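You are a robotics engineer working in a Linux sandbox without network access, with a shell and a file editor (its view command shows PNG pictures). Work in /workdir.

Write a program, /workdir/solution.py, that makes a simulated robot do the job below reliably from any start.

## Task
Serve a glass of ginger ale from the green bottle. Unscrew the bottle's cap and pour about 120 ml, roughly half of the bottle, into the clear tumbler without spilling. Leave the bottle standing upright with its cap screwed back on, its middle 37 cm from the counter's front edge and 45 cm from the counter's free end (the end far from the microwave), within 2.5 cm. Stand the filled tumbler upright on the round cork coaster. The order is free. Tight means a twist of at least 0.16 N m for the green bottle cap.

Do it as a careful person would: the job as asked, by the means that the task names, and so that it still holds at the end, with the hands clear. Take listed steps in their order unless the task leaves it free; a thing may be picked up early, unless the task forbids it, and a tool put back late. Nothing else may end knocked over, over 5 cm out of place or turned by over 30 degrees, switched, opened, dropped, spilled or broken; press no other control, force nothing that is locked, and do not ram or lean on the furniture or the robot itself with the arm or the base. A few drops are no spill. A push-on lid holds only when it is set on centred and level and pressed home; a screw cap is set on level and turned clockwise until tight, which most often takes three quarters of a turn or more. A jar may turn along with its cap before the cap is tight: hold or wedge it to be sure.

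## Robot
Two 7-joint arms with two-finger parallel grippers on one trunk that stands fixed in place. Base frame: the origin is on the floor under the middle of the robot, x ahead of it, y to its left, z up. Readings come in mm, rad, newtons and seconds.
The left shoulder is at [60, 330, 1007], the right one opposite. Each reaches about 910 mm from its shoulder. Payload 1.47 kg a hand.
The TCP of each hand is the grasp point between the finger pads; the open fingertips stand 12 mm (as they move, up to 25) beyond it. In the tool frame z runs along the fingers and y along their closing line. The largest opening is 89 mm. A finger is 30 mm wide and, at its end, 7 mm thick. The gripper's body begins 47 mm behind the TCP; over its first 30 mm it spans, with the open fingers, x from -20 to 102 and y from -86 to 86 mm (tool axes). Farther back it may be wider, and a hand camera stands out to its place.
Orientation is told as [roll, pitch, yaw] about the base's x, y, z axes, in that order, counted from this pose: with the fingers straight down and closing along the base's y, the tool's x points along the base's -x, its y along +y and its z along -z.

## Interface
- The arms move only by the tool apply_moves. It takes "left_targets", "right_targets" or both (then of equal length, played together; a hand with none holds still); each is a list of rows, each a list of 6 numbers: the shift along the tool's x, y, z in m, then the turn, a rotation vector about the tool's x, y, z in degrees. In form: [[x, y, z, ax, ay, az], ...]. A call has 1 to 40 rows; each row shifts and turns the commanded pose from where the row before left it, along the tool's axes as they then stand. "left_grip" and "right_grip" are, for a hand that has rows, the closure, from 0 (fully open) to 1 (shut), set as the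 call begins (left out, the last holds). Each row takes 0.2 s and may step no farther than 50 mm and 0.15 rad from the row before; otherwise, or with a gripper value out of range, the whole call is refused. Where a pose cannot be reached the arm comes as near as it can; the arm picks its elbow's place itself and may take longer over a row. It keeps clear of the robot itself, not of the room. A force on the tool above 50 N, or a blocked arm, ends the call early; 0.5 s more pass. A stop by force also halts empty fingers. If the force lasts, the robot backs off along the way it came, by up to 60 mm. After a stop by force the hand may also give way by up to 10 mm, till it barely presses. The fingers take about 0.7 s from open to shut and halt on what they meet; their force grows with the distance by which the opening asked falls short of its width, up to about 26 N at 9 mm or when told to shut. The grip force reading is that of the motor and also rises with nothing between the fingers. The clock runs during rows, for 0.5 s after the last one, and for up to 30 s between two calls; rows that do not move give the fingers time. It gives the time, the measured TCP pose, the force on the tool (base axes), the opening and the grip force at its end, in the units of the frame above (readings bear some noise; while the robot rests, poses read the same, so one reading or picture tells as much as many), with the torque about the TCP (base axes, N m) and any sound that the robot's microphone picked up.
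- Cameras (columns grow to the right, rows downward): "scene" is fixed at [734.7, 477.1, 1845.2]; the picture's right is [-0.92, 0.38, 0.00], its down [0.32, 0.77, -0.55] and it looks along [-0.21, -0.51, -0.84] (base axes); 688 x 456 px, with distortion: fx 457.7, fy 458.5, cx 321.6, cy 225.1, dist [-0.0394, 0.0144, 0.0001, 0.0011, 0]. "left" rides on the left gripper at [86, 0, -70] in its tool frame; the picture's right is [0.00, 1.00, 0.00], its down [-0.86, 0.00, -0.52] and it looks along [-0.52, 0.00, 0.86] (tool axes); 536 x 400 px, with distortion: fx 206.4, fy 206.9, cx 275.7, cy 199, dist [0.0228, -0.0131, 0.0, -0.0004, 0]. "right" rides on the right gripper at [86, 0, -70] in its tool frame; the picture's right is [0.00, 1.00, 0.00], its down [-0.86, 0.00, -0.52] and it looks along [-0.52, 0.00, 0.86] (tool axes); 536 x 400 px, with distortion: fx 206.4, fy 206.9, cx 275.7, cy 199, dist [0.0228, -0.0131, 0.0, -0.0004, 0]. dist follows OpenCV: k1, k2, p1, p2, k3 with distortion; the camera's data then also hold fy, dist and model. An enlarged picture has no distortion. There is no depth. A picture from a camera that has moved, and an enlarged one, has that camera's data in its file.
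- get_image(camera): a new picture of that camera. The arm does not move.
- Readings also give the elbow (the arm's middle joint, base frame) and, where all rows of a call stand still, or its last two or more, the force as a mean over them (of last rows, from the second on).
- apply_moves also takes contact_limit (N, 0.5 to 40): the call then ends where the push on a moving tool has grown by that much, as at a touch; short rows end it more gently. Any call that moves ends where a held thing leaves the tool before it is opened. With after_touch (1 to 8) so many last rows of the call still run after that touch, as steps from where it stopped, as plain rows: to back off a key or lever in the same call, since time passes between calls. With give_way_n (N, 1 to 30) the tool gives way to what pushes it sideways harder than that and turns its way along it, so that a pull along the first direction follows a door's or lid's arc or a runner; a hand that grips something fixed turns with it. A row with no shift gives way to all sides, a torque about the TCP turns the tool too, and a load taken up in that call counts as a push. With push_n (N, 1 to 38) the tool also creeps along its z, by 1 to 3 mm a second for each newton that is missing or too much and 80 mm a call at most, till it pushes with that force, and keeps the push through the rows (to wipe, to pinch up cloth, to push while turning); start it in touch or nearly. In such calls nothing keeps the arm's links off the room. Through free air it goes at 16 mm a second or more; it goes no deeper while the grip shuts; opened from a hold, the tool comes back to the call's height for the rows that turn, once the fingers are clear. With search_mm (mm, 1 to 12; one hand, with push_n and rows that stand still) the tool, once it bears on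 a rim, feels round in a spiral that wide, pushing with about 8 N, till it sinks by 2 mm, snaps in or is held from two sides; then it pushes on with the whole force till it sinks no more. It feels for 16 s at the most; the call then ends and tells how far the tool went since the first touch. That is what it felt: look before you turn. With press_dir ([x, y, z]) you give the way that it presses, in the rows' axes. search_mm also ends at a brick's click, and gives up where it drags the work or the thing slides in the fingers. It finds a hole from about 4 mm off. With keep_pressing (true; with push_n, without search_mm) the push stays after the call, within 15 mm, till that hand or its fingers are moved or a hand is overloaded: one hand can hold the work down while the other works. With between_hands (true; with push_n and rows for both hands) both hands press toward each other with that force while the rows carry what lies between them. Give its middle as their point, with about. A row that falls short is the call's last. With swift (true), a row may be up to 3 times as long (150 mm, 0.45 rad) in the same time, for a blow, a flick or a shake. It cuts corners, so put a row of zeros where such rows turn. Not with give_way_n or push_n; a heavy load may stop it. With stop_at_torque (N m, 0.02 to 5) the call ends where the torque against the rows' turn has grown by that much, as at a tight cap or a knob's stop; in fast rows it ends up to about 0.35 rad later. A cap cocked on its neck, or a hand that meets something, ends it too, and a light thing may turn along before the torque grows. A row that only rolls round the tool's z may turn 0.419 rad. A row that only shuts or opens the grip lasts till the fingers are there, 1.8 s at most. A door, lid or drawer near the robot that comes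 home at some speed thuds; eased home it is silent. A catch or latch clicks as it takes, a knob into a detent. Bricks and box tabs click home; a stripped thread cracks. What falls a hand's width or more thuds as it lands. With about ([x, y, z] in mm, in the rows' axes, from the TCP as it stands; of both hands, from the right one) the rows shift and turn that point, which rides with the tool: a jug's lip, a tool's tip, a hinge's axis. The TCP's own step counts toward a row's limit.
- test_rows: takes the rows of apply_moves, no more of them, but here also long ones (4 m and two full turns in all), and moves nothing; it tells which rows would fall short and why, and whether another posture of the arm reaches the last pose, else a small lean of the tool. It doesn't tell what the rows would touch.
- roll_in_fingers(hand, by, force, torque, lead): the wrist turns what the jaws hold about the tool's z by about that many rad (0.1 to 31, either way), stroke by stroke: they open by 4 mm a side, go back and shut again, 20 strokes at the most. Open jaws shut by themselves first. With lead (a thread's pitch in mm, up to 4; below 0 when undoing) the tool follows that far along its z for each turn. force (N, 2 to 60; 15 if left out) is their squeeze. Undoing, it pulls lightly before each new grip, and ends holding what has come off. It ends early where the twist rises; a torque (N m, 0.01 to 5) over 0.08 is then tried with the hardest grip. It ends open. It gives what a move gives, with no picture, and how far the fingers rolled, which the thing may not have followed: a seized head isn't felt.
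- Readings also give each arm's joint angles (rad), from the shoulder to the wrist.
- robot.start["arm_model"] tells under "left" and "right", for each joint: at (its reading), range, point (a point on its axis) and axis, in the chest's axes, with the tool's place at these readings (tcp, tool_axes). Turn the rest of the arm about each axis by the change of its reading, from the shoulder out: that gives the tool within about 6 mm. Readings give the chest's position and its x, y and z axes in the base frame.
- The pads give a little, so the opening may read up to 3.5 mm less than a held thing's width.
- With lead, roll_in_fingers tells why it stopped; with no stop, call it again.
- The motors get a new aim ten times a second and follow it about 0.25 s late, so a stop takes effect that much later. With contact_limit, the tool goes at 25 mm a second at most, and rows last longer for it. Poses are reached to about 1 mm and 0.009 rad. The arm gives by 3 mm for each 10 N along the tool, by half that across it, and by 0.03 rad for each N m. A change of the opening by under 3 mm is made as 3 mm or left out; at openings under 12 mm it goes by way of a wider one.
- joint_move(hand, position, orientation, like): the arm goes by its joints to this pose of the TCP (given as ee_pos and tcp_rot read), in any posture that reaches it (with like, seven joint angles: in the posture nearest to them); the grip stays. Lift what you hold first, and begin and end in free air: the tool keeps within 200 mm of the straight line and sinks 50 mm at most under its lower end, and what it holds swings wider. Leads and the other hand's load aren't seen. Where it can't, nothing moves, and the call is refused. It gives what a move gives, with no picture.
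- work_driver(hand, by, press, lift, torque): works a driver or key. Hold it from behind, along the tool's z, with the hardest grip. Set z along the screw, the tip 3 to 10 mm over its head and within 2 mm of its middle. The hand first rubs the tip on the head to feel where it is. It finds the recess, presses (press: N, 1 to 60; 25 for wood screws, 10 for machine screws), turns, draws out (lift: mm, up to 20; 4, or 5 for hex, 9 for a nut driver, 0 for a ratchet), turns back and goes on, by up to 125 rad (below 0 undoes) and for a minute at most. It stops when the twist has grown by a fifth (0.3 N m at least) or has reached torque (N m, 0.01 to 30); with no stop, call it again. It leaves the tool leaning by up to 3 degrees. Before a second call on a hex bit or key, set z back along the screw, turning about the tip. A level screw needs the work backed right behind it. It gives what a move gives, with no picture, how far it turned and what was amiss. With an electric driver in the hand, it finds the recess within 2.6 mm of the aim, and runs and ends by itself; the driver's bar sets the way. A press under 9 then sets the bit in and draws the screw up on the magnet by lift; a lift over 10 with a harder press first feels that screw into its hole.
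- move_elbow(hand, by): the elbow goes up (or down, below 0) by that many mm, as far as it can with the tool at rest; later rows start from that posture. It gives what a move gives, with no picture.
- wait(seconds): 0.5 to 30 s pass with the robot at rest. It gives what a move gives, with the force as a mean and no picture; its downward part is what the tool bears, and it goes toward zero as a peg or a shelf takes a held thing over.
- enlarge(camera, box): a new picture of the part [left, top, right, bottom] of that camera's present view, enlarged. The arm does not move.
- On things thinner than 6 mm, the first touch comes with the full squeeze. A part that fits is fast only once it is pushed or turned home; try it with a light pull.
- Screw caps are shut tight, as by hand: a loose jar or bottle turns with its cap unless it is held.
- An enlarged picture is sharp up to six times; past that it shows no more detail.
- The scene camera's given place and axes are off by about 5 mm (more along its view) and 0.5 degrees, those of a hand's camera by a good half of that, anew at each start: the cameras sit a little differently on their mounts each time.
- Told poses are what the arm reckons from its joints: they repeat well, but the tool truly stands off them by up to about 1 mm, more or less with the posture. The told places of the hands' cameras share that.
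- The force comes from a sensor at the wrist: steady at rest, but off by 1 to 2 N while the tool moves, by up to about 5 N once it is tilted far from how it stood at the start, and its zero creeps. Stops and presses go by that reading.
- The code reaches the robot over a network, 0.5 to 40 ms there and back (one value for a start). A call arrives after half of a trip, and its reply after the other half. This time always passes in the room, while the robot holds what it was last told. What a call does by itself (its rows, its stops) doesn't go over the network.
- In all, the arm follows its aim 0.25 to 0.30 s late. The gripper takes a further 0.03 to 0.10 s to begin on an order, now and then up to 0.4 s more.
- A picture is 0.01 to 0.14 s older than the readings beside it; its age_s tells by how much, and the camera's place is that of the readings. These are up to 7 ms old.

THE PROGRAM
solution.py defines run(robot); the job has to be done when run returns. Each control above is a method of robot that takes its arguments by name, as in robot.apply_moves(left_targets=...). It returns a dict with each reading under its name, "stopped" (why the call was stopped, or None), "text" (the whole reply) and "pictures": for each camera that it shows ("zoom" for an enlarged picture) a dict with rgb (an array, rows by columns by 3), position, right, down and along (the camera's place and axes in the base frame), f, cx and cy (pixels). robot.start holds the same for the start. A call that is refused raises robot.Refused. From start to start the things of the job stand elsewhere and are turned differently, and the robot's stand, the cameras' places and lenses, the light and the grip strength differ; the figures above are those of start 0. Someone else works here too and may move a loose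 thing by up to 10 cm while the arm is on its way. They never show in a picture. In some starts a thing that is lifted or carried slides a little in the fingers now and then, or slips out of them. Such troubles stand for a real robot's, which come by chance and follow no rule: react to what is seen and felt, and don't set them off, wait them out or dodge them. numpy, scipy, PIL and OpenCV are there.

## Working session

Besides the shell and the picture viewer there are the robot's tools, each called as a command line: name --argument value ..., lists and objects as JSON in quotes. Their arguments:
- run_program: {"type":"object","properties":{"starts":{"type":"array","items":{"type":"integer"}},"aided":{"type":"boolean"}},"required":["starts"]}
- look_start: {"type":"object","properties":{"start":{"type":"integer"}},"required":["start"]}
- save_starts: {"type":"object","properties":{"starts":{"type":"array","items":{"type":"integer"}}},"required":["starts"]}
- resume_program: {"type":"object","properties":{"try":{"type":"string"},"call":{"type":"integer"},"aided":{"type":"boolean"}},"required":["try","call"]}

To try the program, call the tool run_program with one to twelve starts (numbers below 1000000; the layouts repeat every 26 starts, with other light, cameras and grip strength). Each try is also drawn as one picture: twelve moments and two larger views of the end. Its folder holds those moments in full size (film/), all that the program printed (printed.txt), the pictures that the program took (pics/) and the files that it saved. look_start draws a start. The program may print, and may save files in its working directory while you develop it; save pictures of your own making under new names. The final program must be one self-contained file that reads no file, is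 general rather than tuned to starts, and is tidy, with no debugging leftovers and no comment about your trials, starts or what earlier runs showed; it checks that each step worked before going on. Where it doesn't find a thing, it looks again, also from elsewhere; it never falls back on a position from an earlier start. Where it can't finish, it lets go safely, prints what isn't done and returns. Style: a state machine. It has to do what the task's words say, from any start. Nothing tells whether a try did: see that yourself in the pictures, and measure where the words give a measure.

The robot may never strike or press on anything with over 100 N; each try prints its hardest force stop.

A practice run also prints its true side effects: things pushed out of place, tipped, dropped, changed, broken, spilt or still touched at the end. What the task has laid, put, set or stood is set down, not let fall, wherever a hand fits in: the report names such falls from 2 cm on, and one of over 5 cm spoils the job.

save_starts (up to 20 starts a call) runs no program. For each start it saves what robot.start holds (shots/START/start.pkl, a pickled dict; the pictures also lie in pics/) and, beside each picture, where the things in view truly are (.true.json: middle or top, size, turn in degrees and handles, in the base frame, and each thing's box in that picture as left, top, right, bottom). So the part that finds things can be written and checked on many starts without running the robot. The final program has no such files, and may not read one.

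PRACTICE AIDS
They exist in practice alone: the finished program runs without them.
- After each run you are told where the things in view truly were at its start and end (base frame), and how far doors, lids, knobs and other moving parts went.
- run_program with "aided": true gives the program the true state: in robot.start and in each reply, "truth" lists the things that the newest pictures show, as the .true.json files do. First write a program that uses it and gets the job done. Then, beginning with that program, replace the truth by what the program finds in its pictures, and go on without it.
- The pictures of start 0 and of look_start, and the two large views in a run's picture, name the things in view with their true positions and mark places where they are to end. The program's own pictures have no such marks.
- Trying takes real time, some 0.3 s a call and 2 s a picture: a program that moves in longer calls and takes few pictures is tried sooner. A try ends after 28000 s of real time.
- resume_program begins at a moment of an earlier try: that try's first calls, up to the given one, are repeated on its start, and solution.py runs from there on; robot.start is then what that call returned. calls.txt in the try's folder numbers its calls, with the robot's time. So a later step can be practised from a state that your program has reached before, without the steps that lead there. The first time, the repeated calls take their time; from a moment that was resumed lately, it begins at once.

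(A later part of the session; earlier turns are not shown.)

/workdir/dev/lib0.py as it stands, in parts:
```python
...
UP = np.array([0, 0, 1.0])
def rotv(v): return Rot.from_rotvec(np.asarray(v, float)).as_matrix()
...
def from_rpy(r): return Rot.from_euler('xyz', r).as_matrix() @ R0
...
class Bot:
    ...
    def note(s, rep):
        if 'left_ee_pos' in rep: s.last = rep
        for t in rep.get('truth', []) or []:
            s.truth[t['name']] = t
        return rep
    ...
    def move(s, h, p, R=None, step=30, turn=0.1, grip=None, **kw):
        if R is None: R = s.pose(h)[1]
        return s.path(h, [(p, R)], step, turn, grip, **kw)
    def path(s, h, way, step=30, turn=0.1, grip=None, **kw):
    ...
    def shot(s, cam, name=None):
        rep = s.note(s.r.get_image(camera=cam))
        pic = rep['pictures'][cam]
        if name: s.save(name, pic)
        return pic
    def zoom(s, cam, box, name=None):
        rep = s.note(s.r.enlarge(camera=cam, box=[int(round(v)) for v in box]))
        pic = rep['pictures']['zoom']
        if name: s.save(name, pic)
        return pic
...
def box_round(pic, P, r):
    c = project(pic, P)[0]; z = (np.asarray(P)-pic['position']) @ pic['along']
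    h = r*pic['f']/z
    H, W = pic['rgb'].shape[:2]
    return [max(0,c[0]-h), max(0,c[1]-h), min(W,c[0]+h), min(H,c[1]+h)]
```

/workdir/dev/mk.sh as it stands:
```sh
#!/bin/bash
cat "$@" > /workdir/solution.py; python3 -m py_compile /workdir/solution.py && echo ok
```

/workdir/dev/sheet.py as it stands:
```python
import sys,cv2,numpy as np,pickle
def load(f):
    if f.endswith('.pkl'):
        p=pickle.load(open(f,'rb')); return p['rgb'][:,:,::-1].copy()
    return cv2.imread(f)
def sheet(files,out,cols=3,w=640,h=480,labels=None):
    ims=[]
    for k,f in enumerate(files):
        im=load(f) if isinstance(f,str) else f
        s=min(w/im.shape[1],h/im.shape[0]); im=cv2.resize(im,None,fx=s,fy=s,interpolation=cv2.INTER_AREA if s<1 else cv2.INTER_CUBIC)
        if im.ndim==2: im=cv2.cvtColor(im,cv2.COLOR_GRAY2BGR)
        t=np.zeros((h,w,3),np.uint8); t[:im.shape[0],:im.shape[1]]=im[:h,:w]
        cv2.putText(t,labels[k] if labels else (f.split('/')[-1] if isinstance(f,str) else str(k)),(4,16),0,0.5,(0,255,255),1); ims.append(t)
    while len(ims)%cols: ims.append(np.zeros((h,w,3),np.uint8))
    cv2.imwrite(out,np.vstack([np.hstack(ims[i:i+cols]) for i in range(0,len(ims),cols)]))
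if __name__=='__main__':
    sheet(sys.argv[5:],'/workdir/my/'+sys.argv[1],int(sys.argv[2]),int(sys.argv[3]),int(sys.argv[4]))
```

```bash
cd /workdir/runs; ls; cat $(ls -d */ | tail -1)printed.txt | cut -c1-1200
```

```text
003_start3
004_start0
005_start0
/workdir/runs/005_start0 True ['stopped', 'text', 'clock', 'left_ee_pos', 'left_tcp_rot', 'left_ft_force', 'left_ft_torque', 'left_width', 'left_finger_force', 'left_joint angles', 'left_elbow', 'right_ee_pos', 'right_tcp_rot', 'right_ft_force', 'right_ft_torque', 'right_width', 'right_finger_force', 'right_joint angles', 'right_elbow', 'chest position', 'chest axes', '1.60 times; it has an f, cx and cy of its own', 'truth', 'pictures', 'arm_model']
move left to [ 520.5    0.5 1120. ] err [-0.4 -0.1  0.6] [-0.    -0.115 -0.115] q [ 0.511  0.374  0.159  1.115 -0.059  1.656 -2.489] F [0.1, -0.4, 0.3] [0.06, 0.02, 0.0] w 52.8 stop None t 84.1
move left to [ 520.5    0.5 1089. ] err [ 0.  -0.2 -0.1] [-0.    -0.115 -0.115] q [ 0.499  0.337  0.162  1.262 -0.054  1.545 -2.489] F [-0.2, -0.2, 0.1] [0.04, -0.02, 0.0] w 52.8 stop None t 86.1
  weigh left [-0.08, -0.24, 0.02] [0.04, -0.02, 0.0] 87.7
grip left 1 30.0 26.0 [-0.1, 0.0, 0.3] [0.09, -0.02, 0.13] None t 88.6
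  weigh left [-0.14, 0.04, 0.18] [0.08, -0.01, 0.13] 90.2
clock: 151.6
left_ee_pos: [520.5, 0.8, 1095.5]
left_tcp_rot: [0.004, 0.004, 2.574]
left_ft_force: [-0.1, -0.1, 0.2]
left_mean force: [-0.09, -0.16, -0.11]
left_ft_torque: [0.01, -0.02, 0.0]
left_width: 45.1
left_finger_force: 0.0
left_joint angles: [0.534, 0.339, 0.113, 1.239, -0.035, 1.564, 0.075]
left_elbow: [182.8, 250.0, 1266.1]
right_ee_pos: [520.9, 0.8, 985.1]
right_tcp_rot: [-0.042, 1.485, -1.698]
right_ft_force: [-0.4, 0.8, -1.7]
right_mean force: [-0.56, 0.8, -1.61]
right_ft_torque: [-0.15, 0.03, -0.03]
right_width: 51.6
right_finger_force: 25.7
right_joint angles: [-0.084, 0.269, 0.344, 2.187, 1.723, 1.223, -2.464]
right_elbow: [186.0, -323.0, 1276.0]
chest position: [0.2, 0.0, 1007.0]
chest axes: [[1.0, 0.0, 0.0], [0.0, 1.0, 0.0], [0.0, 0.0, 1.0]]
fingers rolled: -12.008
strokes: 6
{'green bottle': {'name': 'green bottle', 'centre': [520.0, 1.0, 1000.0], 'size': [54.0, 54.0, 149.0], 'yaw': 8.0, 'tilt': 0, 'foot_top_z': [925.0, 1074.0]}, 'tumbler': {'name': 'tumbler', 'centre': [440.0, 301.0, 977.0], 'size': [80.0, 78.0, 92.0], 'yaw': 110.0, 'tilt': 0, 'foot_top_z': [931.0, 1023.0]}, 'counter top': {'name': 'counter top', 'top': [685.0, -30.0, 925.0], 'size': [670.0, 1300.0], 'yaw': 0.0}, 'coaster': {'name': 'coaster', 'centre': [438.0, 301.0, 928.0], 'size': [100.0, 100.0, 6.0], 'yaw': -22.0, 'tilt': 0, 'foot_top_z': [925.0, 931.0]}, 'green bottle cap': {'name': 'green bottle cap', 'centre': [520.0, 1.0, 1076.0], 'size': [30.0, 30.0, 15.0], 'yaw': -24.0, 'tilt': 0, 'foot_top_z': [1068.0, 1083.0]}, 'second counter drawer': {'name': 'second counter drawer', 'centre': [553.0, 230.0, 773.0], 'handles': [[327.0, 230.0, 796.0]], 'moves': 'slides', 'axis': [-1.0, 0.0, 0.0], 'now': 0.0, 'shut_open': [0.0, 400.0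]}, 'pill bottle': {'name': 'pill bottle', 'centre': [850.0, 238.0, 986.0], 'size': [47.0, 47.0, 121.0], 'yaw': 0.0, 'tilt': 0, 'foot_top_z': [925.0, 1046.0]}, 'pill bottle cap': {'name': 'pill bottle cap', 'centre': [850.0, 238.0, 1044.0], 'size': [54.0, 54.0,
clock: 160.2
left_ee_pos: [520.2, 0.6, 1101.7]
left_tcp_rot: [0.003, -0.005, -1.092]
left_ft_force: [0.2, -0.3, -0.1]
left_ft_torque: [0.05, 0.02, -0.01]
left_width: 30.4
left_finger_force: 25.7
left_joint angles: [0.749, 0.342, -0.171, 1.218, 0.058, 1.58, 2.637]
left_elbow: [174.1, 236.0, 1265.8]
right_ee_pos: [520.9, 0.8, 985.1]
right_tcp_rot: [-0.042, 1.485, -1.698]
right_ft_force: [-0.3, 0.9, -1.6]
right_ft_torque: [-0.15, 0.03, -0.04]
right_width: 51.6
right_finger_force: 25.8
right_joint angles: [-0.084, 0.269, 0.344, 2.187, 1.723, 1.223, -2.464]
right_elbow: [186.0, -323.0, 1276.0]
chest position: [0.2, 0.0, 1007.0]
chest axes: [[1.0, 0.0, 0.0], [0.0, 1.0, 0.0], [0.0, 0.0, 1.0]]
fingers rolled: -2.618
strokes: 2
stopped: it has come off its thread and is still held
{'green bottle': {'name': 'green bottle', 'centre': [520.0, 1.0, 1000.0], 'size': [54.0, 54.0, 149.0], 'yaw': 8.0, 'tilt': 0, 'foot_top_z': [925.0, 1074.0]}, 'tumbler': {'name': 'tumbler', 'centre': [440.0, 301.0, 977.0], 'size': [80.0, 78.0, 92.0], 'yaw': 110.0, 'tilt': 0, 'foot_top_z': [931.0, 1023.0]}, 'counter top': {'name': 'counter top', 'top': [685.0, -30.0, 925.0], 'size': [670.0, 1300.0], 'yaw': 0.0}, 'coaster': {'name': 'coaster', 'centre': [438.0, 301.0, 928.0], 'size': [100.0, 100.0, 6.0], 'yaw': -22.0, 'tilt': 0, 'foot_top_z': [925.0, 931.0]}, 'green bottle cap': {'name': 'green bottle cap', 'centre': [520.0, 0.0, 1082.0], 'size': [30.0, 30.0, 15.0], 'yaw': 126.0, 'tilt': 1, 'foot_top_z': [1074.0, 1089.0]}, 'second counter drawer': {'name':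 'second counter drawer', 'centre': [553.0, 230.0, 773.0], 'handles': [[327.0, 230.0, 796.0]], 'moves': 'slides', 'axis': [-1.0, 0.0, 0.0], 'now': 0.0, 'shut_open': [0.0, 400.0]}, 'pill bottle': {'name': 'pill bottle', 'centre': [850.0, 238.0, 986.0], 'size': [47.0, 47.0, 121.0], 'yaw': 0.0, 'tilt': 0, 'foot_top_z': [925.0, 1046.0]}, 'pill bottle cap': {'name': 'pill bottle cap', 'centre': [850.0, 238.0, 1044.0], 'size': [54.0, 54.0,
move left to [ 520.2    0.6 1131.7] err [-0.7  0.5 -0.2] [0. 0. 0.] q [ 0.738  0.38  -0.171  1.073  0.063  1.686  2.635] F [0.0, -0.3, -0.2] [0.04, 0.0, -0.01] w 30.4 stop None t 162.0
{'green bottle': {'name': 'green bottle', 'centre': [520.0, 1.0, 1000.0], 'size': [54.0, 54.0, 149.0], 'yaw': 8.0, 'tilt': 0, 'foot_top_z': [925.0, 1074.0]}, 'tumbler': {'name': 'tumbler', 'centre': [440.0, 301.0, 977.0], 'size': [80.0, 78.0, 92.0], 'yaw': 110.0, 'tilt': 0, 'foot_top_z': [931.0, 1023.0]}, 'counter top': {'name': 'counter top', 'top': [685.0, -30.0, 925.0], 'size': [670.0, 1300.0], 'yaw': 0.0}, 'coaster': {'name': 'coaster', 'centre': [438.0, 301.0, 928.0], 'size': [100.0, 100.0, 6.0], 'yaw': -22.0, 'tilt': 0, 'foot_top_z': [925.0, 931.0]}, 'green bottle cap': {'name': 'green bottle cap', 'centre': [519.0, 0.0, 1112.0], 'size': [30.0, 30.0, 15.0], 'yaw': 126.0, 'tilt': 1, 'foot_top_z': [1104.0, 1119.0]}, 'second counter drawer': {'name': 'second counter drawer', 'centre': [553.0, 230.0, 773.0], 'handles': [[327.0, 230.0, 796.0]], 'moves': 'slides', 'axis': [-1.0, 0.0, 0.0], 'now': 0.0, 'shut_open': [0.0, 400.0]}, 'pill bottle': {'name': 'pill bottle', 'centre': [850.0, 238.0, 986.0], 'size': [47.0, 47.0, 121.0], 'yaw': 0.0, 'tilt': 0, 'foot_top_z': [925.0, 1046.0]}, 'pill bottle cap': {'name': 'pill bottle cap', 'centre': [850.0, 238.0, 1044.0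], 'size': [54.0, 54.0,
```

```bash
cd /workdir/runs/005_start0; cat calls.txt | tail -22; python3 /workdir/dev/sheet.py a.png 4 536 400 l_cap0.pkl l_cap1.pkl l_cap2.pkl l_cap4.pkl r_cap0.pkl r_cap1.pkl r_cap2.pkl r_cap3_0.pkl r_cap3_1.pkl r_cap4.pkl film/11*.png l_cap3.pkl; ls -la --time-style=full-iso pics *.pkl film | cut -c30-
```

```text
42 81.7 s get_image
43 81.8 s enlarge
44 82.8 s wait
45 84.1 s apply_moves
46 84.2 s get_image
47 84.2 s get_image
48 86.1 s apply_moves
49 86.1 s get_image
50 86.1 s get_image
51 87.7 s wait
52 88.6 s apply_moves
53 90.2 s wait
54 90.2 s get_image
55 90.2 s get_image
56 151.6 s roll_in_fingers
57 151.7 s get_image
58 160.2 s roll_in_fingers
59 160.2 s get_image
60 160.2 s get_image
61 162.0 s apply_moves
62 162.1 s get_image
63 162.1 s get_image
44 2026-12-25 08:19:31.593065754 +0000 l_cap0.pkl
70 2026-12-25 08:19:39.846643271 +0000 l_cap1.pkl
98 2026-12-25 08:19:52.138139617 +0000 l_cap2.pkl
83 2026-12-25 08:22:39.953398824 +0000 l_cap3.pkl
70 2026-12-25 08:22:47.201073447 +0000 l_cap4.pkl
56 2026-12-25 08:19:33.834769665 +0000 r_cap0.pkl
70 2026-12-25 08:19:41.210301309 +0000 r_cap1.pkl
98 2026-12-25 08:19:53.610006231 +0000 r_cap2.pkl
36 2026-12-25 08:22:12.272808019 +0000 r_cap3_0.pkl
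83 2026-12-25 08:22:38.301305132 +0000 r_cap3_1.pkl
70 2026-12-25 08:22:49.375992208 +0000 r_cap4.pkl



96 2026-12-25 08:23:35.306767317 +0000 .
96 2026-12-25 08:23:35.326767317 +0000 ..
46 1970-01-01 00:00:00.000000000 +0000 00_0s.png
44 1970-01-01 00:00:00.000000000 +0000 01_12s.png
13 1970-01-01 00:00:00.000000000 +0000 02_22s.png
90 1970-01-01 00:00:00.000000000 +0000 03_36s.png
41 1970-01-01 00:00:00.000000000 +0000 04_41s.png
94 1970-01-01 00:00:00.000000000 +0000 05_54s.png
97 1970-01-01 00:00:00.000000000 +0000 06_60s.png
93 1970-01-01 00:00:00.000000000 +0000 07_71s.png
97 1970-01-01 00:00:00.000000000 +0000 08_76s.png
41 1970-01-01 00:00:00.000000000 +0000 09_88s.png
21 1970-01-01 00:00:00.000000000 +0000 10_152s.png
54 1970-01-01 00:00:00.000000000 +0000 11_162s.png



96 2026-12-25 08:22:49.357743583 +0000 .
96 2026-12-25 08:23:35.326767317 +0000 ..
93 1970-01-01 00:00:00.000000000 +0000 057_zoom.json
20 1970-01-01 00:00:00.000000000 +0000 057_zoom.png
63 1970-01-01 00:00:00.000000000 +0000 060_left.json
04 1970-01-01 00:00:00.000000000 +0000 060_left.png
74 1970-01-01 00:00:00.000000000 +0000 061_right.json
12 1970-01-01 00:00:00.000000000 +0000 061_right.png
64 1970-01-01 00:00:00.000000000 +0000 063_left.json
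46 1970-01-01 00:00:00.000000000 +0000 063_left.png
73 1970-01-01 00:00:00.000000000 +0000 064_right.json
31 1970-01-01 00:00:00.000000000 +0000 064_right.png
64 1970-01-01 00:00:00.000000000 +0000 069_left.json
30 1970-01-01 00:00:00.000000000 +0000 069_left.png
74 1970-01-01 00:00:00.000000000 +0000 070_right.json
46 1970-01-01 00:00:00.000000000 +0000 070_right.png
75 1970-01-01 00:00:00.000000000 +0000 073_right.json
22 1970-01-01 00:00:00.000000000 +0000 073_right.png
75 1970-01-01 00:00:00.000000000 +0000 076_right.json
84 1970-01-01 00:00:00.000000000 +0000 076_right.png
70 1970-01-01 00:00:00.000000000 +0000 077_left.json
25 1970-01-01 00:00:00.000000000 +0000 077_left.png
71 1970-01-01 00:00:00.000000000 +0000 079_left.json
03 1970-01-01 00:00:00.000000000 +0000 079_left.png
75 1970-01-01 00:00:00.000000000 +0000 080_right.json
68 1970-01-01 00:00:00.000000000 +0000 080_right.png
```

View /workdir/my/a.png

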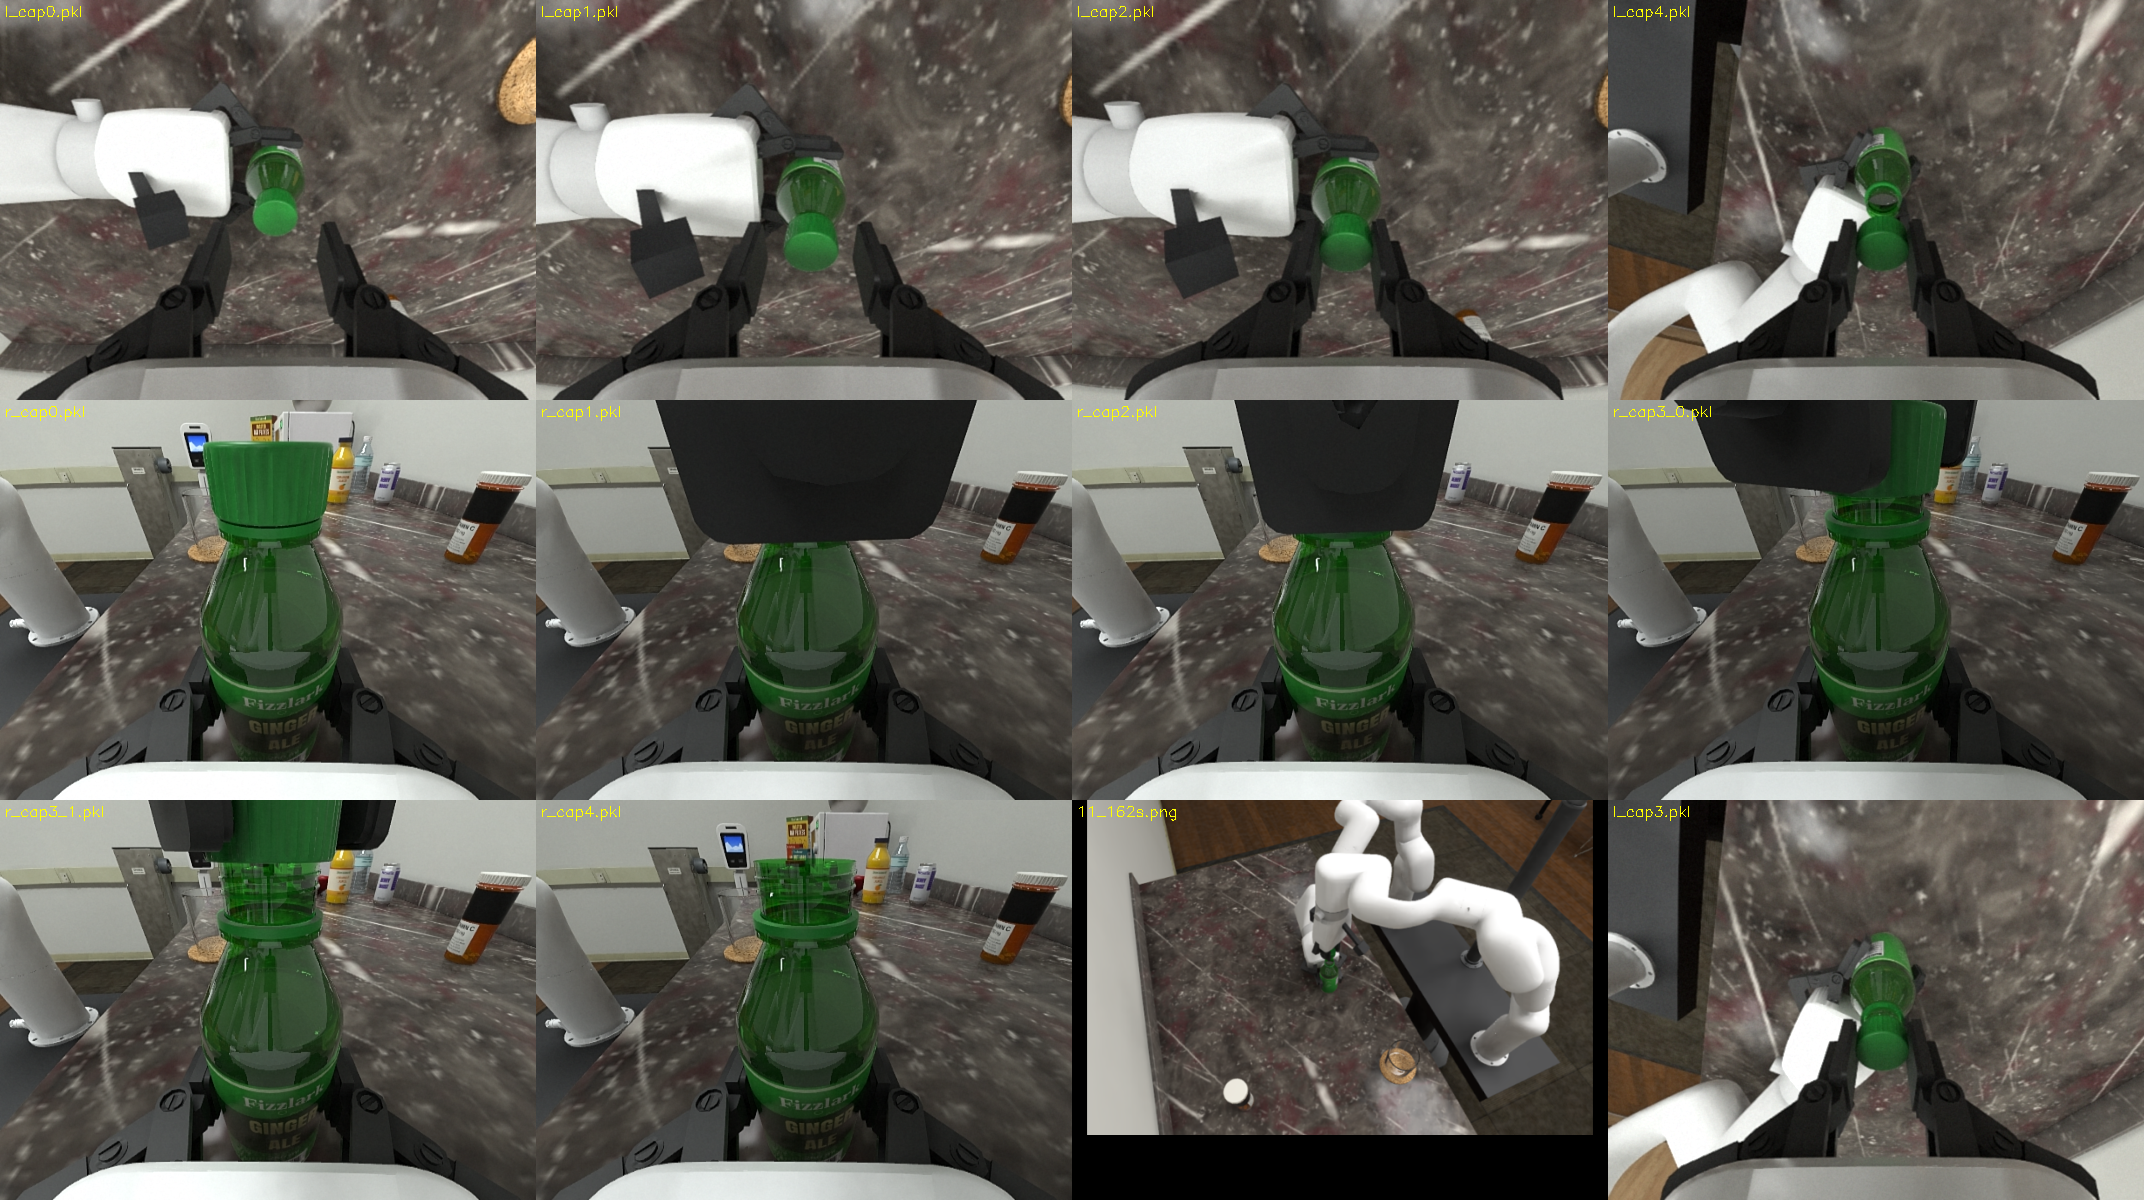

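```bash
cd /workdir/dev; cat > e3.py <<'EOF'

def weigh(b, h, s=1):
    rep = b.note(b.r.wait(seconds=s)); print('  weigh', h, rep[h+'_mean force'], rep[h+'_ft_torque'], rep['clock'], extra(rep)); return np.array(rep[h+'_mean force'])
def extra(rep):
    return [l for l in rep['text'].split('\n') if not l.startswith(('left_', 'right_', 'chest', 'clock'))]
def run(robot):
    b = Bot(robot)
    b.note(robot.wait(seconds=0.5))
    pl, Rl = b.pose('left'); pr, Rr = b.pose('right')
    m_t = Rr.T @ (np.array([520, 0.7, 1074]) - pr)
    G = np.array([440, 301, 1023.])
    b.path('left', [(pl+[0, 0, 70], Rl), ([540, 300, 1230], Rl), ([540, 540, 1200], from_rpy([0, 0, -1.3]))], step=45)
    b.move('right', pr+[0, 0, 30], Rr)
    weigh(b, 'right')
    yaw = 90
    f = np.array([np.cos(np.radians(yaw)), np.sin(np.radians(yaw)), 0]); d = np.cross(f, UP)
    Ru = rotv(UP*np.radians(5)) @ Rr
    def pose(th):
        t = np.radians(th); R = rotv(f*t) @ Ru
        H = np.interp(th, [45, 60, 80, 95], [62, 36, 20, 15])
        L = G + UP*H - d*np.interp(th, [45, 55], [22, 12])
        return L - 12.5*(np.cos(t)*d - np.sin(t)*UP) - R @ m_t, R
    p45, R45 = pose(45)
    b.path('right', [([p45[0], 150, 1030], Ru), (p45+[0, 0, 10], R45), (p45, R45)])
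    weigh(b, 'right')
    pic = b.shot('left', 'l_p45'); b.shot('right', 'r_p45')
    pic = b.shot('scene')
    box = box_round(pic, G+[-30, 0, -10], 110)
    cur = 45
    def go(th):
        nonlocal cur
        n = max(1, int(abs(th-cur)/5))
        rep = b.path('right', [pose(a) for a in np.linspace(cur, th, n+1)[1:]], turn=0.05 if th > cur else 0.1)
        cur = th
        print(extra(rep))
    for th in [50, 55, 60, 65, 70, 75]:
        go(th)
        weigh(b, 'right', 0.5); b.shot('right', 'r_p%d' % th); weigh(b, 'right', 0.5); weigh(b, 'right', 1)
        if th in (65, 75): b.zoom('scene', box, 's_p%d' % th)
    go(45); weigh(b, 'right', 1); weigh(b, 'right', 1)
    for th in [55, 65, 75]:
        go(th); weigh(b, 'right', 1)
    go(78); b.zoom('scene', box, 's_p78'); b.shot('right', 'r_p78')
    for i in range(4): weigh(b, 'right', 0.5)
    go(45); weigh(b, 'right', 1)
    b.zoom('scene', box, 's_end'); pic = b.shot('left', 'l_end'); b.zoom('left', box_round(pic, G-[0,0,45], 70), 'l_endz')
    print(b.truth['tumbler'], b.truth['green bottle'])
    b.path('right', [(p45+[0, 0, 10], R45), ([p45[0], 150, 1030], Ru), (pr+[0, 0, 30], Rr)])
    weigh(b, 'right')
    b.move('right', pr+[0, 0, 4], Rr)
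    b.move('right', pr+[0, 0, -3], Rr, step=2, contact_limit=2)
    b.shot('right', 'r_back')
    b.path('left', [([540, 300, 1230], Rl), (pl+[0, 0, 70], Rl), (pl, Rl)], step=45)
    b.shot('left', 'l_back')
    b.move('left', pl+[0, 0, -45], Rl, step=2, contact_limit=3)
    weigh(b, 'left')
    b.shot('right', 'r_on')
    print(b.truth['green bottle cap'], b.truth['green bottle'])
    for i in range(4):
        p, R = b.pose('left')
        rep = b.note(robot.apply_moves(left_targets=[[0, 0, 0.003*0.3/6.28, 0, 0, np.degrees(0.3)]]*4, push_n=4))
        print(rep['left_ee_pos'], rep['left_joint angles'], rep['left_ft_force'], rep['left_ft_torque'], rep['stopped'], extra(rep))
    b.shot('right', 'r_on2'); print(b.truth['green bottle cap'], b.truth['green bottle'])
EOF
sed -i 's/np.degrees(0.3)\]\]\*4, push_n=4/np.degrees(0.3)]]*4, push_n=4/' e3.py
./mk.sh lib0.py e3.py
```

```text
ok
```

resume_program --try "005_start0" --call 63 --aided true

```text
start 0: the program ran to its end; ended at 253 s after 78 calls; force stops 0; side effects: green bottle is still touched; green bottle/cap is still touched; picture: runs/006_start0/film.png
truly, at the start (base frame, mm): green bottle middle [699.0, -309.0, 999.0], turned -24.0 degrees; tumbler middle [545.0, -47.0, 971.0], turned 110.0 degrees; counter top top [685.0, -30.0, 925.0], turned 0.0 degrees; coaster middle [438.0, 301.0, 928.0], turned -22.0 degrees
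truly, at the end (base frame, mm): green bottle middle [520.0, -1.0, 1000.0], turned 10.0 degrees; tumbler middle [440.0, 301.0, 977.0], turned 110.0 degrees; counter top top [685.0, -30.0, 925.0], turned 0.0 degrees; coaster middle [438.0, 301.0, 928.0], turned -22.0 degrees; green bottle cap middle [519.0, 4.0, 1082.0], turned -152.0 degrees; pill bottle middle [850.0, 238.0, 986.0], turned 0.0 degrees; pill bottle cap middle [850.0, 238.0, 1044.0], turned 0.0 degrees
truly, parts that move: soup can ring pull turns from 0 (shut) to 90 (open) degrees: -0 at the start, -0 to -0 on the way, -0 at the end
right [-0.26, 1.03, -0.77] [-0.23, 0.03, 0.0] 227.8 []
move right to [520.8   0.8 989.1] err [0.3 0.  0.6] [0.236 0.037 0.398] q [-0.063  0.262  0.321  2.183  1.719  1.236 -2.452] F [-0.6, 1.5, -0.2] [-0.2, 0.03, -0.05] w 51.1 stop None t 228.6
move right to [520.8   0.8 982.1] err [ 0.6 -0.2  7.5] [0.122 0.052 0.398] q [-0.063  0.262  0.319  2.182  1.717  1.234 -2.45 ] F [-0.2, 1.3, 0.6] [-0.21, 0.02, -0.02] w 51.1 stop stopped in row 2 (right hand): the force on the tool changed by as much as was asked; the commanded pose now lies on the row's line, as far along as the tool got t 229.6
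move left to [ 519.5    0.9 1131.7] err [ 0.5 22.2 71. ] [-0.128 -0.002 -0.   ] q [ 0.627  0.658 -0.148  0.377  0.105  2.101  2.611] F [-0.2, -0.2, 0.0] [0.03, -0.03, -0.02] w 30.0 stop None t 233.3
move left to [ 519.5    0.9 1086.7] err [-1.2  2.6 15. ] [0. 0. 0.] q [ 0.672  0.326 -0.07   1.237  0.023  1.573  2.655] F [-0.1, -0.4, 0.8] [0.07, 0.0, -0.02] w 30.0 stop stopped in row 16 (left hand): the force on the tool changed by as much as was asked; the commanded pose now lies on the row's line, as far along as the tool got t 245.7
  weigh left [-0.04, -0.46, 0.89] [0.07, 0.0, -0.02] 247.2 []
{'name': 'green bottle cap', 'centre': [518.0, 3.0, 1082.0], 'size': [30.0, 30.0, 15.0], 'yaw': 123.0, 'tilt': 0, 'foot_top_z': [1075.0, 1090.0]} {'name': 'green bottle', 'centre': [520.0, 0.0, 1000.0], 'size': [54.0, 54.0, 149.0], 'yaw': 10.0, 'tilt': 2, 'foot_top_z': [924.0, 1076.0]}
[518.2, 3.8, 1101.4] [0.569, 0.319, 0.066, 1.248, -0.023, 1.564, 1.478] [0.1, -0.2, 4.5] [0.02, -0.06, -0.01] None ["left joints allow a turn about the tool's z of: [4.712, -1.571]"]
[518.3, 3.8, 1101.3] [0.468, 0.328, 0.204, 1.243, -0.07, 1.569, 0.305] [0.2, 0.0, 4.6] [-0.02, -0.01, -0.01] None ["left joints allow a turn about the tool's z of: [3.491, -2.793]"]
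[518.3, 3.5, 1101.3] [0.36, 0.332, 0.346, 1.251, -0.115, 1.564, -0.867] [0.4, 0.3, 4.2] [0.02, 0.02, -0.01] None ["left joints allow a turn about the tool's z of: [2.269, -4.014]"]
[519.2, 4.9, 1101.4] [0.253, 0.354, 0.492, 1.241, -0.171, 1.578, -2.03] [0.8, 1.3, 4.2] [0.09, -0.1, 0.01] None ["left joints allow a turn about the tool's z of: [1.047, -5.236]"]
{'name': 'green bottle cap', 'centre': [519.0, 4.0, 1082.0], 'size': [30.0, 30.0, 15.0], 'yaw': -152.0, 'tilt': 0, 'foot_top_z': [1074.0, 1090.0]} {'name': 'green bottle', 'centre': [520.0, -1.0, 1000.0], 'size': [54.0, 54.0, 149.0], 'yaw': 10.0, 'tilt': 2, 'foot_top_z': [924.0, 1076.0]}
```

```bash
cd /workdir/runs; ls; cat $(ls -d */ | tail -1)printed.txt | cut -c1-400
```

```text
003_start3
004_start0
005_start0
006_start0
move left to [ 540  540 1200] err [ -20.6 -538.2  -10.8] [-0.29  -0.361 11.918] q [ 0.67   0.639 -0.159  0.464  0.106  2.035  2.639] F [0.1, -0.1, 0.0] [0.02, 0.02, -0.01] w 30.4 stop None t 164.3
move right to [ 520.8    0.8 1015.1] err [ 0.1 -0.1  0.7] [-0.003 -0.024  0.116] q [-0.087  0.199  0.347  2.185  1.714  1.225 -2.391] F [-0.9, 0.9, -1.3] [-0.21, 0.01, -0.12] w 51.6 stop None t 165.2
  weigh right [-0.87, 1.02, -1.43] [-0.2, 0.01, -0.13] 166.8 []
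move right to [ 346.857  301.169 1030.42 ] err [0.643 0.531 0.38 ] [-0.072 -0.048 -0.301] q [ 0.386  0.443  0.7    1.878  2.15   0.665 -1.845] F [-0.7, 1.3, -1.5] [-0.19, 0.0, -0.05] w 51.1 stop None t 170.7
  weigh right [-0.67, 1.06, -1.53] [-0.18, 0.0, -0.05] 172.2 []
move right to [ 347.37   301.169 1028.161] err [-0.17  -0.069  0.239] [0.194 0.059 0.176] q [ 0.372  0.457  0.71   1.881  2.136  0.684 -1.761] F [-0.4, 0.7, -1.8] [-0.12, -0.01, -0.01] w 51.1 stop None t 173.3
["right joints allow a turn about the tool's z of: [6.283, -1.396]"]
  weigh right [-0.47, 0.93, -1.75] [-0.15, 0.0, -0.03] 174.4 []
  weigh right [-0.47, 0.94, -1.77] [-0.15, 0.0, -0.01] 175.4 []
  weigh right [-0.48, 0.95, -1.77] [-0.14, 0.0, -0.02] 176.9 []
move right to [ 348.46   301.169 1026.269] err [0.64  0.231 0.331] [ 0.182 -0.045  0.14 ] q [ 0.361  0.471  0.719  1.876  2.128  0.689 -1.681] F [-0.8, 0.8, -1.6] [-0.16, -0.03, -0.08] w 51.1 stop None t 177.9
["right joints allow a turn about the tool's z of: [6.283, -1.396]"]
  weigh right [-0.75, 0.78, -1.53] [-0.16, -0.02, -0.08] 178.9 []
  weigh right [-0.75, 0.81, -1.54] [-0.18, -0.02, -0.08] 180.0 []
  weigh right [-0.74, 0.82, -1.52] [-0.18, -0.02, -0.07] 181.5 []
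move right to [ 345.154  301.169 1024.693] err [-0.854 -0.069 -0.293] [-0.251  0.151  0.032] q [ 0.354  0.471  0.733  1.887  2.14   0.686 -1.604] F [-0.1, 0.9, -1.4] [-0.19, -0.02, 0.04] w 51.1 stop None t 182.5
["right joints allow a turn about the tool's z of: [6.283, -1.571]"]
  weigh right [-0.18, 0.88, -1.4] [-0.19, -0.02, 0.01] 183.5 []
  weigh right [-0.2, 0.87, -1.41] [-0.2, -0.02, 0.01] 184.6 []
  weigh right [-0.18, 0.87, -1.42] [-0.17, -0.02, 0.02] 186.1 []
move right to [ 342.48   301.169 1028.044] err [-0.38  -0.269 -0.044] [-0.119  0.058  0.017] q [ 0.319  0.478  0.777  1.89   2.135  0.681 -1.531] F [-0.5, 0.9, -1.9] [-0.13, -0.02, -0.04] w 51.1 stop None t 187.1
["right joints allow a turn about the tool's z of: [6.283, -1.571]"]
  weigh right [-0.6, 0.97, -1.71] [-0.13, -0.01, -0.06] 188.1 []
  weigh right [-0.61, 0.96, -1.7] [-0.16, -0.02, -0.05] 189.1 []
  weigh right [-0.6, 0.94, -1.7] [-0.15, -0.02, -0.05] 190.7 []
move right to [ 340.456  301.169 1031.6  ] err [0.144 0.231 0.4  ] [-0.034 -0.158 -0.046] q [ 0.309  0.478  0.791  1.89   2.136  0.682 -1.45 ] F [-0.7, 0.4, -1.6] [-0.15, -0.01, -0.07] w 51.1 stop None t 191.7
["right joints allow a turn about the tool's z of: [6.283, -1.745]"]
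  weigh right [-0.69, 0.42, -1.54] [-0.17, -0.01, -0.06] 192.7 []
  weigh right [-0.7, 0.43, -1.55] [-0.16, -0.02, -0.07] 193.8 []
  weigh right [-0.68, 0.42, -1.55] [-0.17, -0.02, -0.07] 195.3 []
move right to [ 339.098  301.169 1035.304] err [-0.298 -0.269 -0.804] [0.264 0.104 0.011] q [ 0.293  0.478  0.806  1.895  2.142  0.691 -1.368] F [-0.4, 0.9, -1.8] [-0.13, 0.0, -0.01] w 51.1 stop None t 196.2
["right joints allow a turn about the tool's z of: [6.109, -1.745]"]
  weigh right [-0.48, 0.81, -1.57] [-0.18, -0.01, -0.02] 197.3 []
  weigh right [-0.46, 0.8, -1.53] [-0.16, -0.01, -0.04] 198.3 []
  weigh right [-0.46, 0.78, -1.5] [-0.15, -0.01, -0.01] 199.9 []
move right to [ 346.857  301.169 1030.42 ] err [0.243 0.131 0.58 ] [-0.166  0.056 -0.267] q [ 0.38   0.445  0.709  1.878  2.15   0.66  -1.843] F [-0.3, 0.6, -1.2] [-0.19, -0.02, -0.01] w 51.1 stop None t 201.7
["right joints allow a turn about the tool's z of: [6.283, -1.222]"]
  weigh right [-0.26, 0.59, -1.2] [-0.21, -0.02, 0.01] 203.2 []
  weigh right [-0.25, 0.59, -1.2] [-0.18, -0.01, 0.01] 204.7 []
move right to [ 348.46   301.169 1026.269] err [ 0.04   0.131 -0.169] [-0.046 -0.127  0.091] q [ 0.356  0.471  0.728  1.876  2.126  0.682 -1.684] F [-0.7, 0.7, -1.2] [-0.2, -0.02, -0.06] w 51.1 stop None t 206.1
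["right joints allow a turn about the tool's z of: [6.283, -1.396]"]
  weigh right [-0.7, 0.63, -1.33] [-0.17, -0.02, -0.06] 207.6 []
move right to [ 342.48   301.169 1028.044] err [-0.18   0.231  0.456] [0.094 0.021 0.056] q [ 0.335  0.473  0.756  1.888  2.138  0.693 -1.527] F [-0.3, 0.3, -1.3] [-0.18, -0.03, -0.01] w 51.1 stop None t 209.0
["right joints allow a turn about the tool's z of: [6.283, -1.571]"]
  weigh right [-0.27, 0.29, -1.31] [-0.19, -0.03, 0.02] 210.5 []
move right to [ 339.098  301.169 1035.304] err [-0.098 -0.169  0.496] [-0.082 -0.387 -0.092] q [ 0.312  0.466  0.785  1.895  2.143  0.691 -1.361] F [-0.3, 1.0, -1.3] [-0.16, -0.01, 0.01] w 51.1 stop None t 211.9
["right joints allow a turn about the tool's z of: [6.109, -1.745]"]
  weigh right [-0.34, 1.12, -1.39] [-0.18, -0.01, 0.01] 213.4 []
move right to [ 338.608  301.169 1037.572] err [ 0.792 -0.169  0.128] [-0.149 -0.114 -0.146] q [ 0.305  0.468  0.794  1.894  2.14   0.691 -1.306] F [-0.8, 0.7, -1.5] [-0.15, -0.01, -0.07] w 51.1 stop None t 214.4
["right joints allow a turn about the tool's z of: [6.109, -1.745]"]
  weigh right [-0.76, 0.76, -1.42] [-0.15, -0.01, -0.07] 215.5 []
  weigh right [-0.75, 0.75, -1.37] [-0.16, -0.01, -0.07] 216.5 []
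  weigh right [-0.76, 0.74, -1.35] [-0.13, -0.01, -0.07] 217.6 []
  weigh right [-0.75, 0.76, -1.32] [-0.14, -0.01, -0.06] 218.6 []
move right to [ 346.857  301.169 1030.42 ] err [-0.657 -0.369 -0.22 ] [-0.18   0.17  -0.095] q [ 0.37   0.449  0.721  1.881  2.142  0.66  -1.841] F [-0.3, 0.9, -1.0] [-0.24, -0.03, 0.0] w 51.1 stop None t 220.3
["right joints allow a turn about the tool's z of: [6.283, -1.222]"]
  weigh right [-0.34, 0.99, -0.56] [-0.27, -0.02, -0.01] 221.9 []
{'name': 'tumbler', 'centre': [440.0, 301.0, 977.0], 'size': [80.0, 78.0, 92.0], 'yaw': 110.0, 'tilt': 0, 'foot_top_z': [931.0, 1023.0]} {'name': 'green bottle', 'centre': [353.0, 299.0, 1038.0], 'size': [54.0, 54.0, 149.0], 'yaw': 20.0, 'tilt': 45, 'foot_top_z': [962.0, 1114.0]}
move right to [ 520.8    0.8 1015.1] err [-0.6  0.2 -0.5] [-0.014 -0.117 -0.167] q [-0.065  0.197  0.325  2.19   1.723  1.227 -2.398] F [-0.1, 1.1, -0.7] [-0.24, 0.03, 0.0] w 51.1 stop None t 226.2
  weigh right [-0.26, 1.03, -0.77] [-0.23, 0.03, 0.0] 227.8 []
move right to [520.8   0.8 989.1] err [0.3 0.  0.6] [0.236 0.037 0.398] q [-0.063  0.262  0.321  2.183  1.719  1.236 -2.452] F [-0.6, 1.5, -0.2] [-0.2, 0.03, -0.05] w 51.1 stop None t 228.6
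move right to [520.8   0.8 982.1] err [ 0.6 -0.2  7.5] [0.122 0.052 0.398] q [-0.063  0.262  0.319  2.182  1.717  1.234 -2.45 ] F [-0.2, 1.3, 0.6] [-0.21, 0.02, -0.02] w 51.1 stop stopped in row 2 (right hand): the force on the tool changed by as much as was asked; the commanded pose now lies on the row's line, as far along as the tool got t 229.6
move left to [ 519.5    0.9 1131.7] err [ 0.5 22.2 71. ] [-0.128 -0.002 -0.   ] q [ 0.627  0.658 -0.148  0.377  0.105  2.101  2.611] F [-0.2, -0.2, 0.0] [0.03, -0.03, -0.02] w 30.0 stop None t 233.3
move left to [ 519.5    0.9 1086.7] err [-1.2  2.6 15. ] [0. 0. 0.] q [ 0.672  0.326 -0.07   1.237  0.023  1.573  2.655] F [-0.1, -0.4, 0.8] [0.07, 0.0, -0.02] w 30.0 stop stopped in row 16 (left hand): the force on the tool changed by as much as was asked; the commanded pose now lies on the row's line, as far along as the tool got t 245.7
  weigh left [-0.04, -0.46, 0.89] [0.07, 0.0, -0.02] 247.2 []
{'name': 'green bottle cap', 'centre': [518.0, 3.0, 1082.0], 'size': [30.0, 30.0, 15.0], 'yaw': 123.0, 'tilt': 0, 'foot_top_z': [1075.0, 1090.0]} {'name': 'green bottle', 'centre': [520.0, 0.0, 1000.0], 'size': [54.0, 54.0, 149.0], 'yaw': 10.0, 'tilt': 2, 'foot_top_z': [924.0, 1076.0]}
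[518.2, 3.8, 1101.4] [0.569, 0.319, 0.066, 1.248, -0.023, 1.564, 1.478] [0.1, -0.2, 4.5] [0.02, -0.06, -0.01] None ["left joints allow a turn about the tool's z of: [4.712, -1.571]"]
[518.3, 3.8, 1101.3] [0.468, 0.328, 0.204, 1.243, -0.07, 1.569, 0.305] [0.2, 0.0, 4.6] [-0.02, -0.01, -0.01] None ["left joints allow a turn about the tool's z of: [3.491, -2.793]"]
[518.3, 3.5, 1101.3] [0.36, 0.332, 0.346, 1.251, -0.115, 1.564, -0.867] [0.4, 0.3, 4.2] [0.02, 0.02, -0.01] None ["left joints allow a turn about the tool's z of: [2.269, -4.014]"]
[519.2, 4.9, 1101.4] [0.253, 0.354, 0.492, 1.241, -0.171, 1.578, -2.03] [0.8, 1.3, 4.2] [0.09, -0.1, 0.01] None ["left joints allow a turn about the tool's z of: [1.047, -5.236]"]
{'name': 'green bottle cap', 'centre': [519.0, 4.0, 1082.0], 'size': [30.0, 30.0, 15.0], 'yaw': -152.0, 'tilt': 0, 'foot_top_z': [1074.0, 1090.0]} {'name': 'green bottle', 'centre': [520.0, -1.0, 1000.0], 'size': [54.0, 54.0, 149.0], 'yaw': 10.0, 'tilt': 2, 'foot_top_z': [924.0, 1076.0]}
```

```bash
cd /workdir/runs/006_start0; python3 /workdir/dev/sheet.py a.png 4 536 400 ../005_start0/r_cap4.pkl r_p45.pkl r_p60.pkl r_p70.pkl r_p75.pkl r_p78.pkl r_back.pkl r_on2.pkl s_p65.pkl s_p75.pkl s_p78.pkl s_end.pkl; ls -la --time-style=full-iso *.pkl | cut -c30- | sort -k3
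```

```text
67 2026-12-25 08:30:38.676206582 +0000 l_p45.pkl
23 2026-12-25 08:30:41.491259607 +0000 r_p45.pkl
14 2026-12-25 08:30:51.993363670 +0000 r_p50.pkl
14 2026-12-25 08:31:18.454947054 +0000 r_p55.pkl
14 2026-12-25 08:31:51.638762492 +0000 r_p60.pkl
14 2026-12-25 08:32:28.546762134 +0000 r_p65.pkl
34 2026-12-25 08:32:42.752786716 +0000 s_p65.pkl
14 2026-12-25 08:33:16.021530825 +0000 r_p70.pkl
14 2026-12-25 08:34:35.922873222 +0000 r_p75.pkl
34 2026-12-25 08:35:27.546760394 +0000 s_p75.pkl
07 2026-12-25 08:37:51.267377842 +0000 s_p78.pkl
87 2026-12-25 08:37:54.638168896 +0000 r_p78.pkl
34 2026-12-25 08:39:39.630620172 +0000 s_end.pkl
14 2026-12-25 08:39:41.536395907 +0000 l_end.pkl
74 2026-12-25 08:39:43.231630748 +0000 l_endz.pkl
90 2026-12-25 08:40:11.509024698 +0000 r_back.pkl
90 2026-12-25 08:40:23.595235374 +0000 l_back.pkl
89 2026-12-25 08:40:56.940265720 +0000 r_on.pkl
61 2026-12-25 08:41:14.923110630 +0000 r_on2.pkl
```

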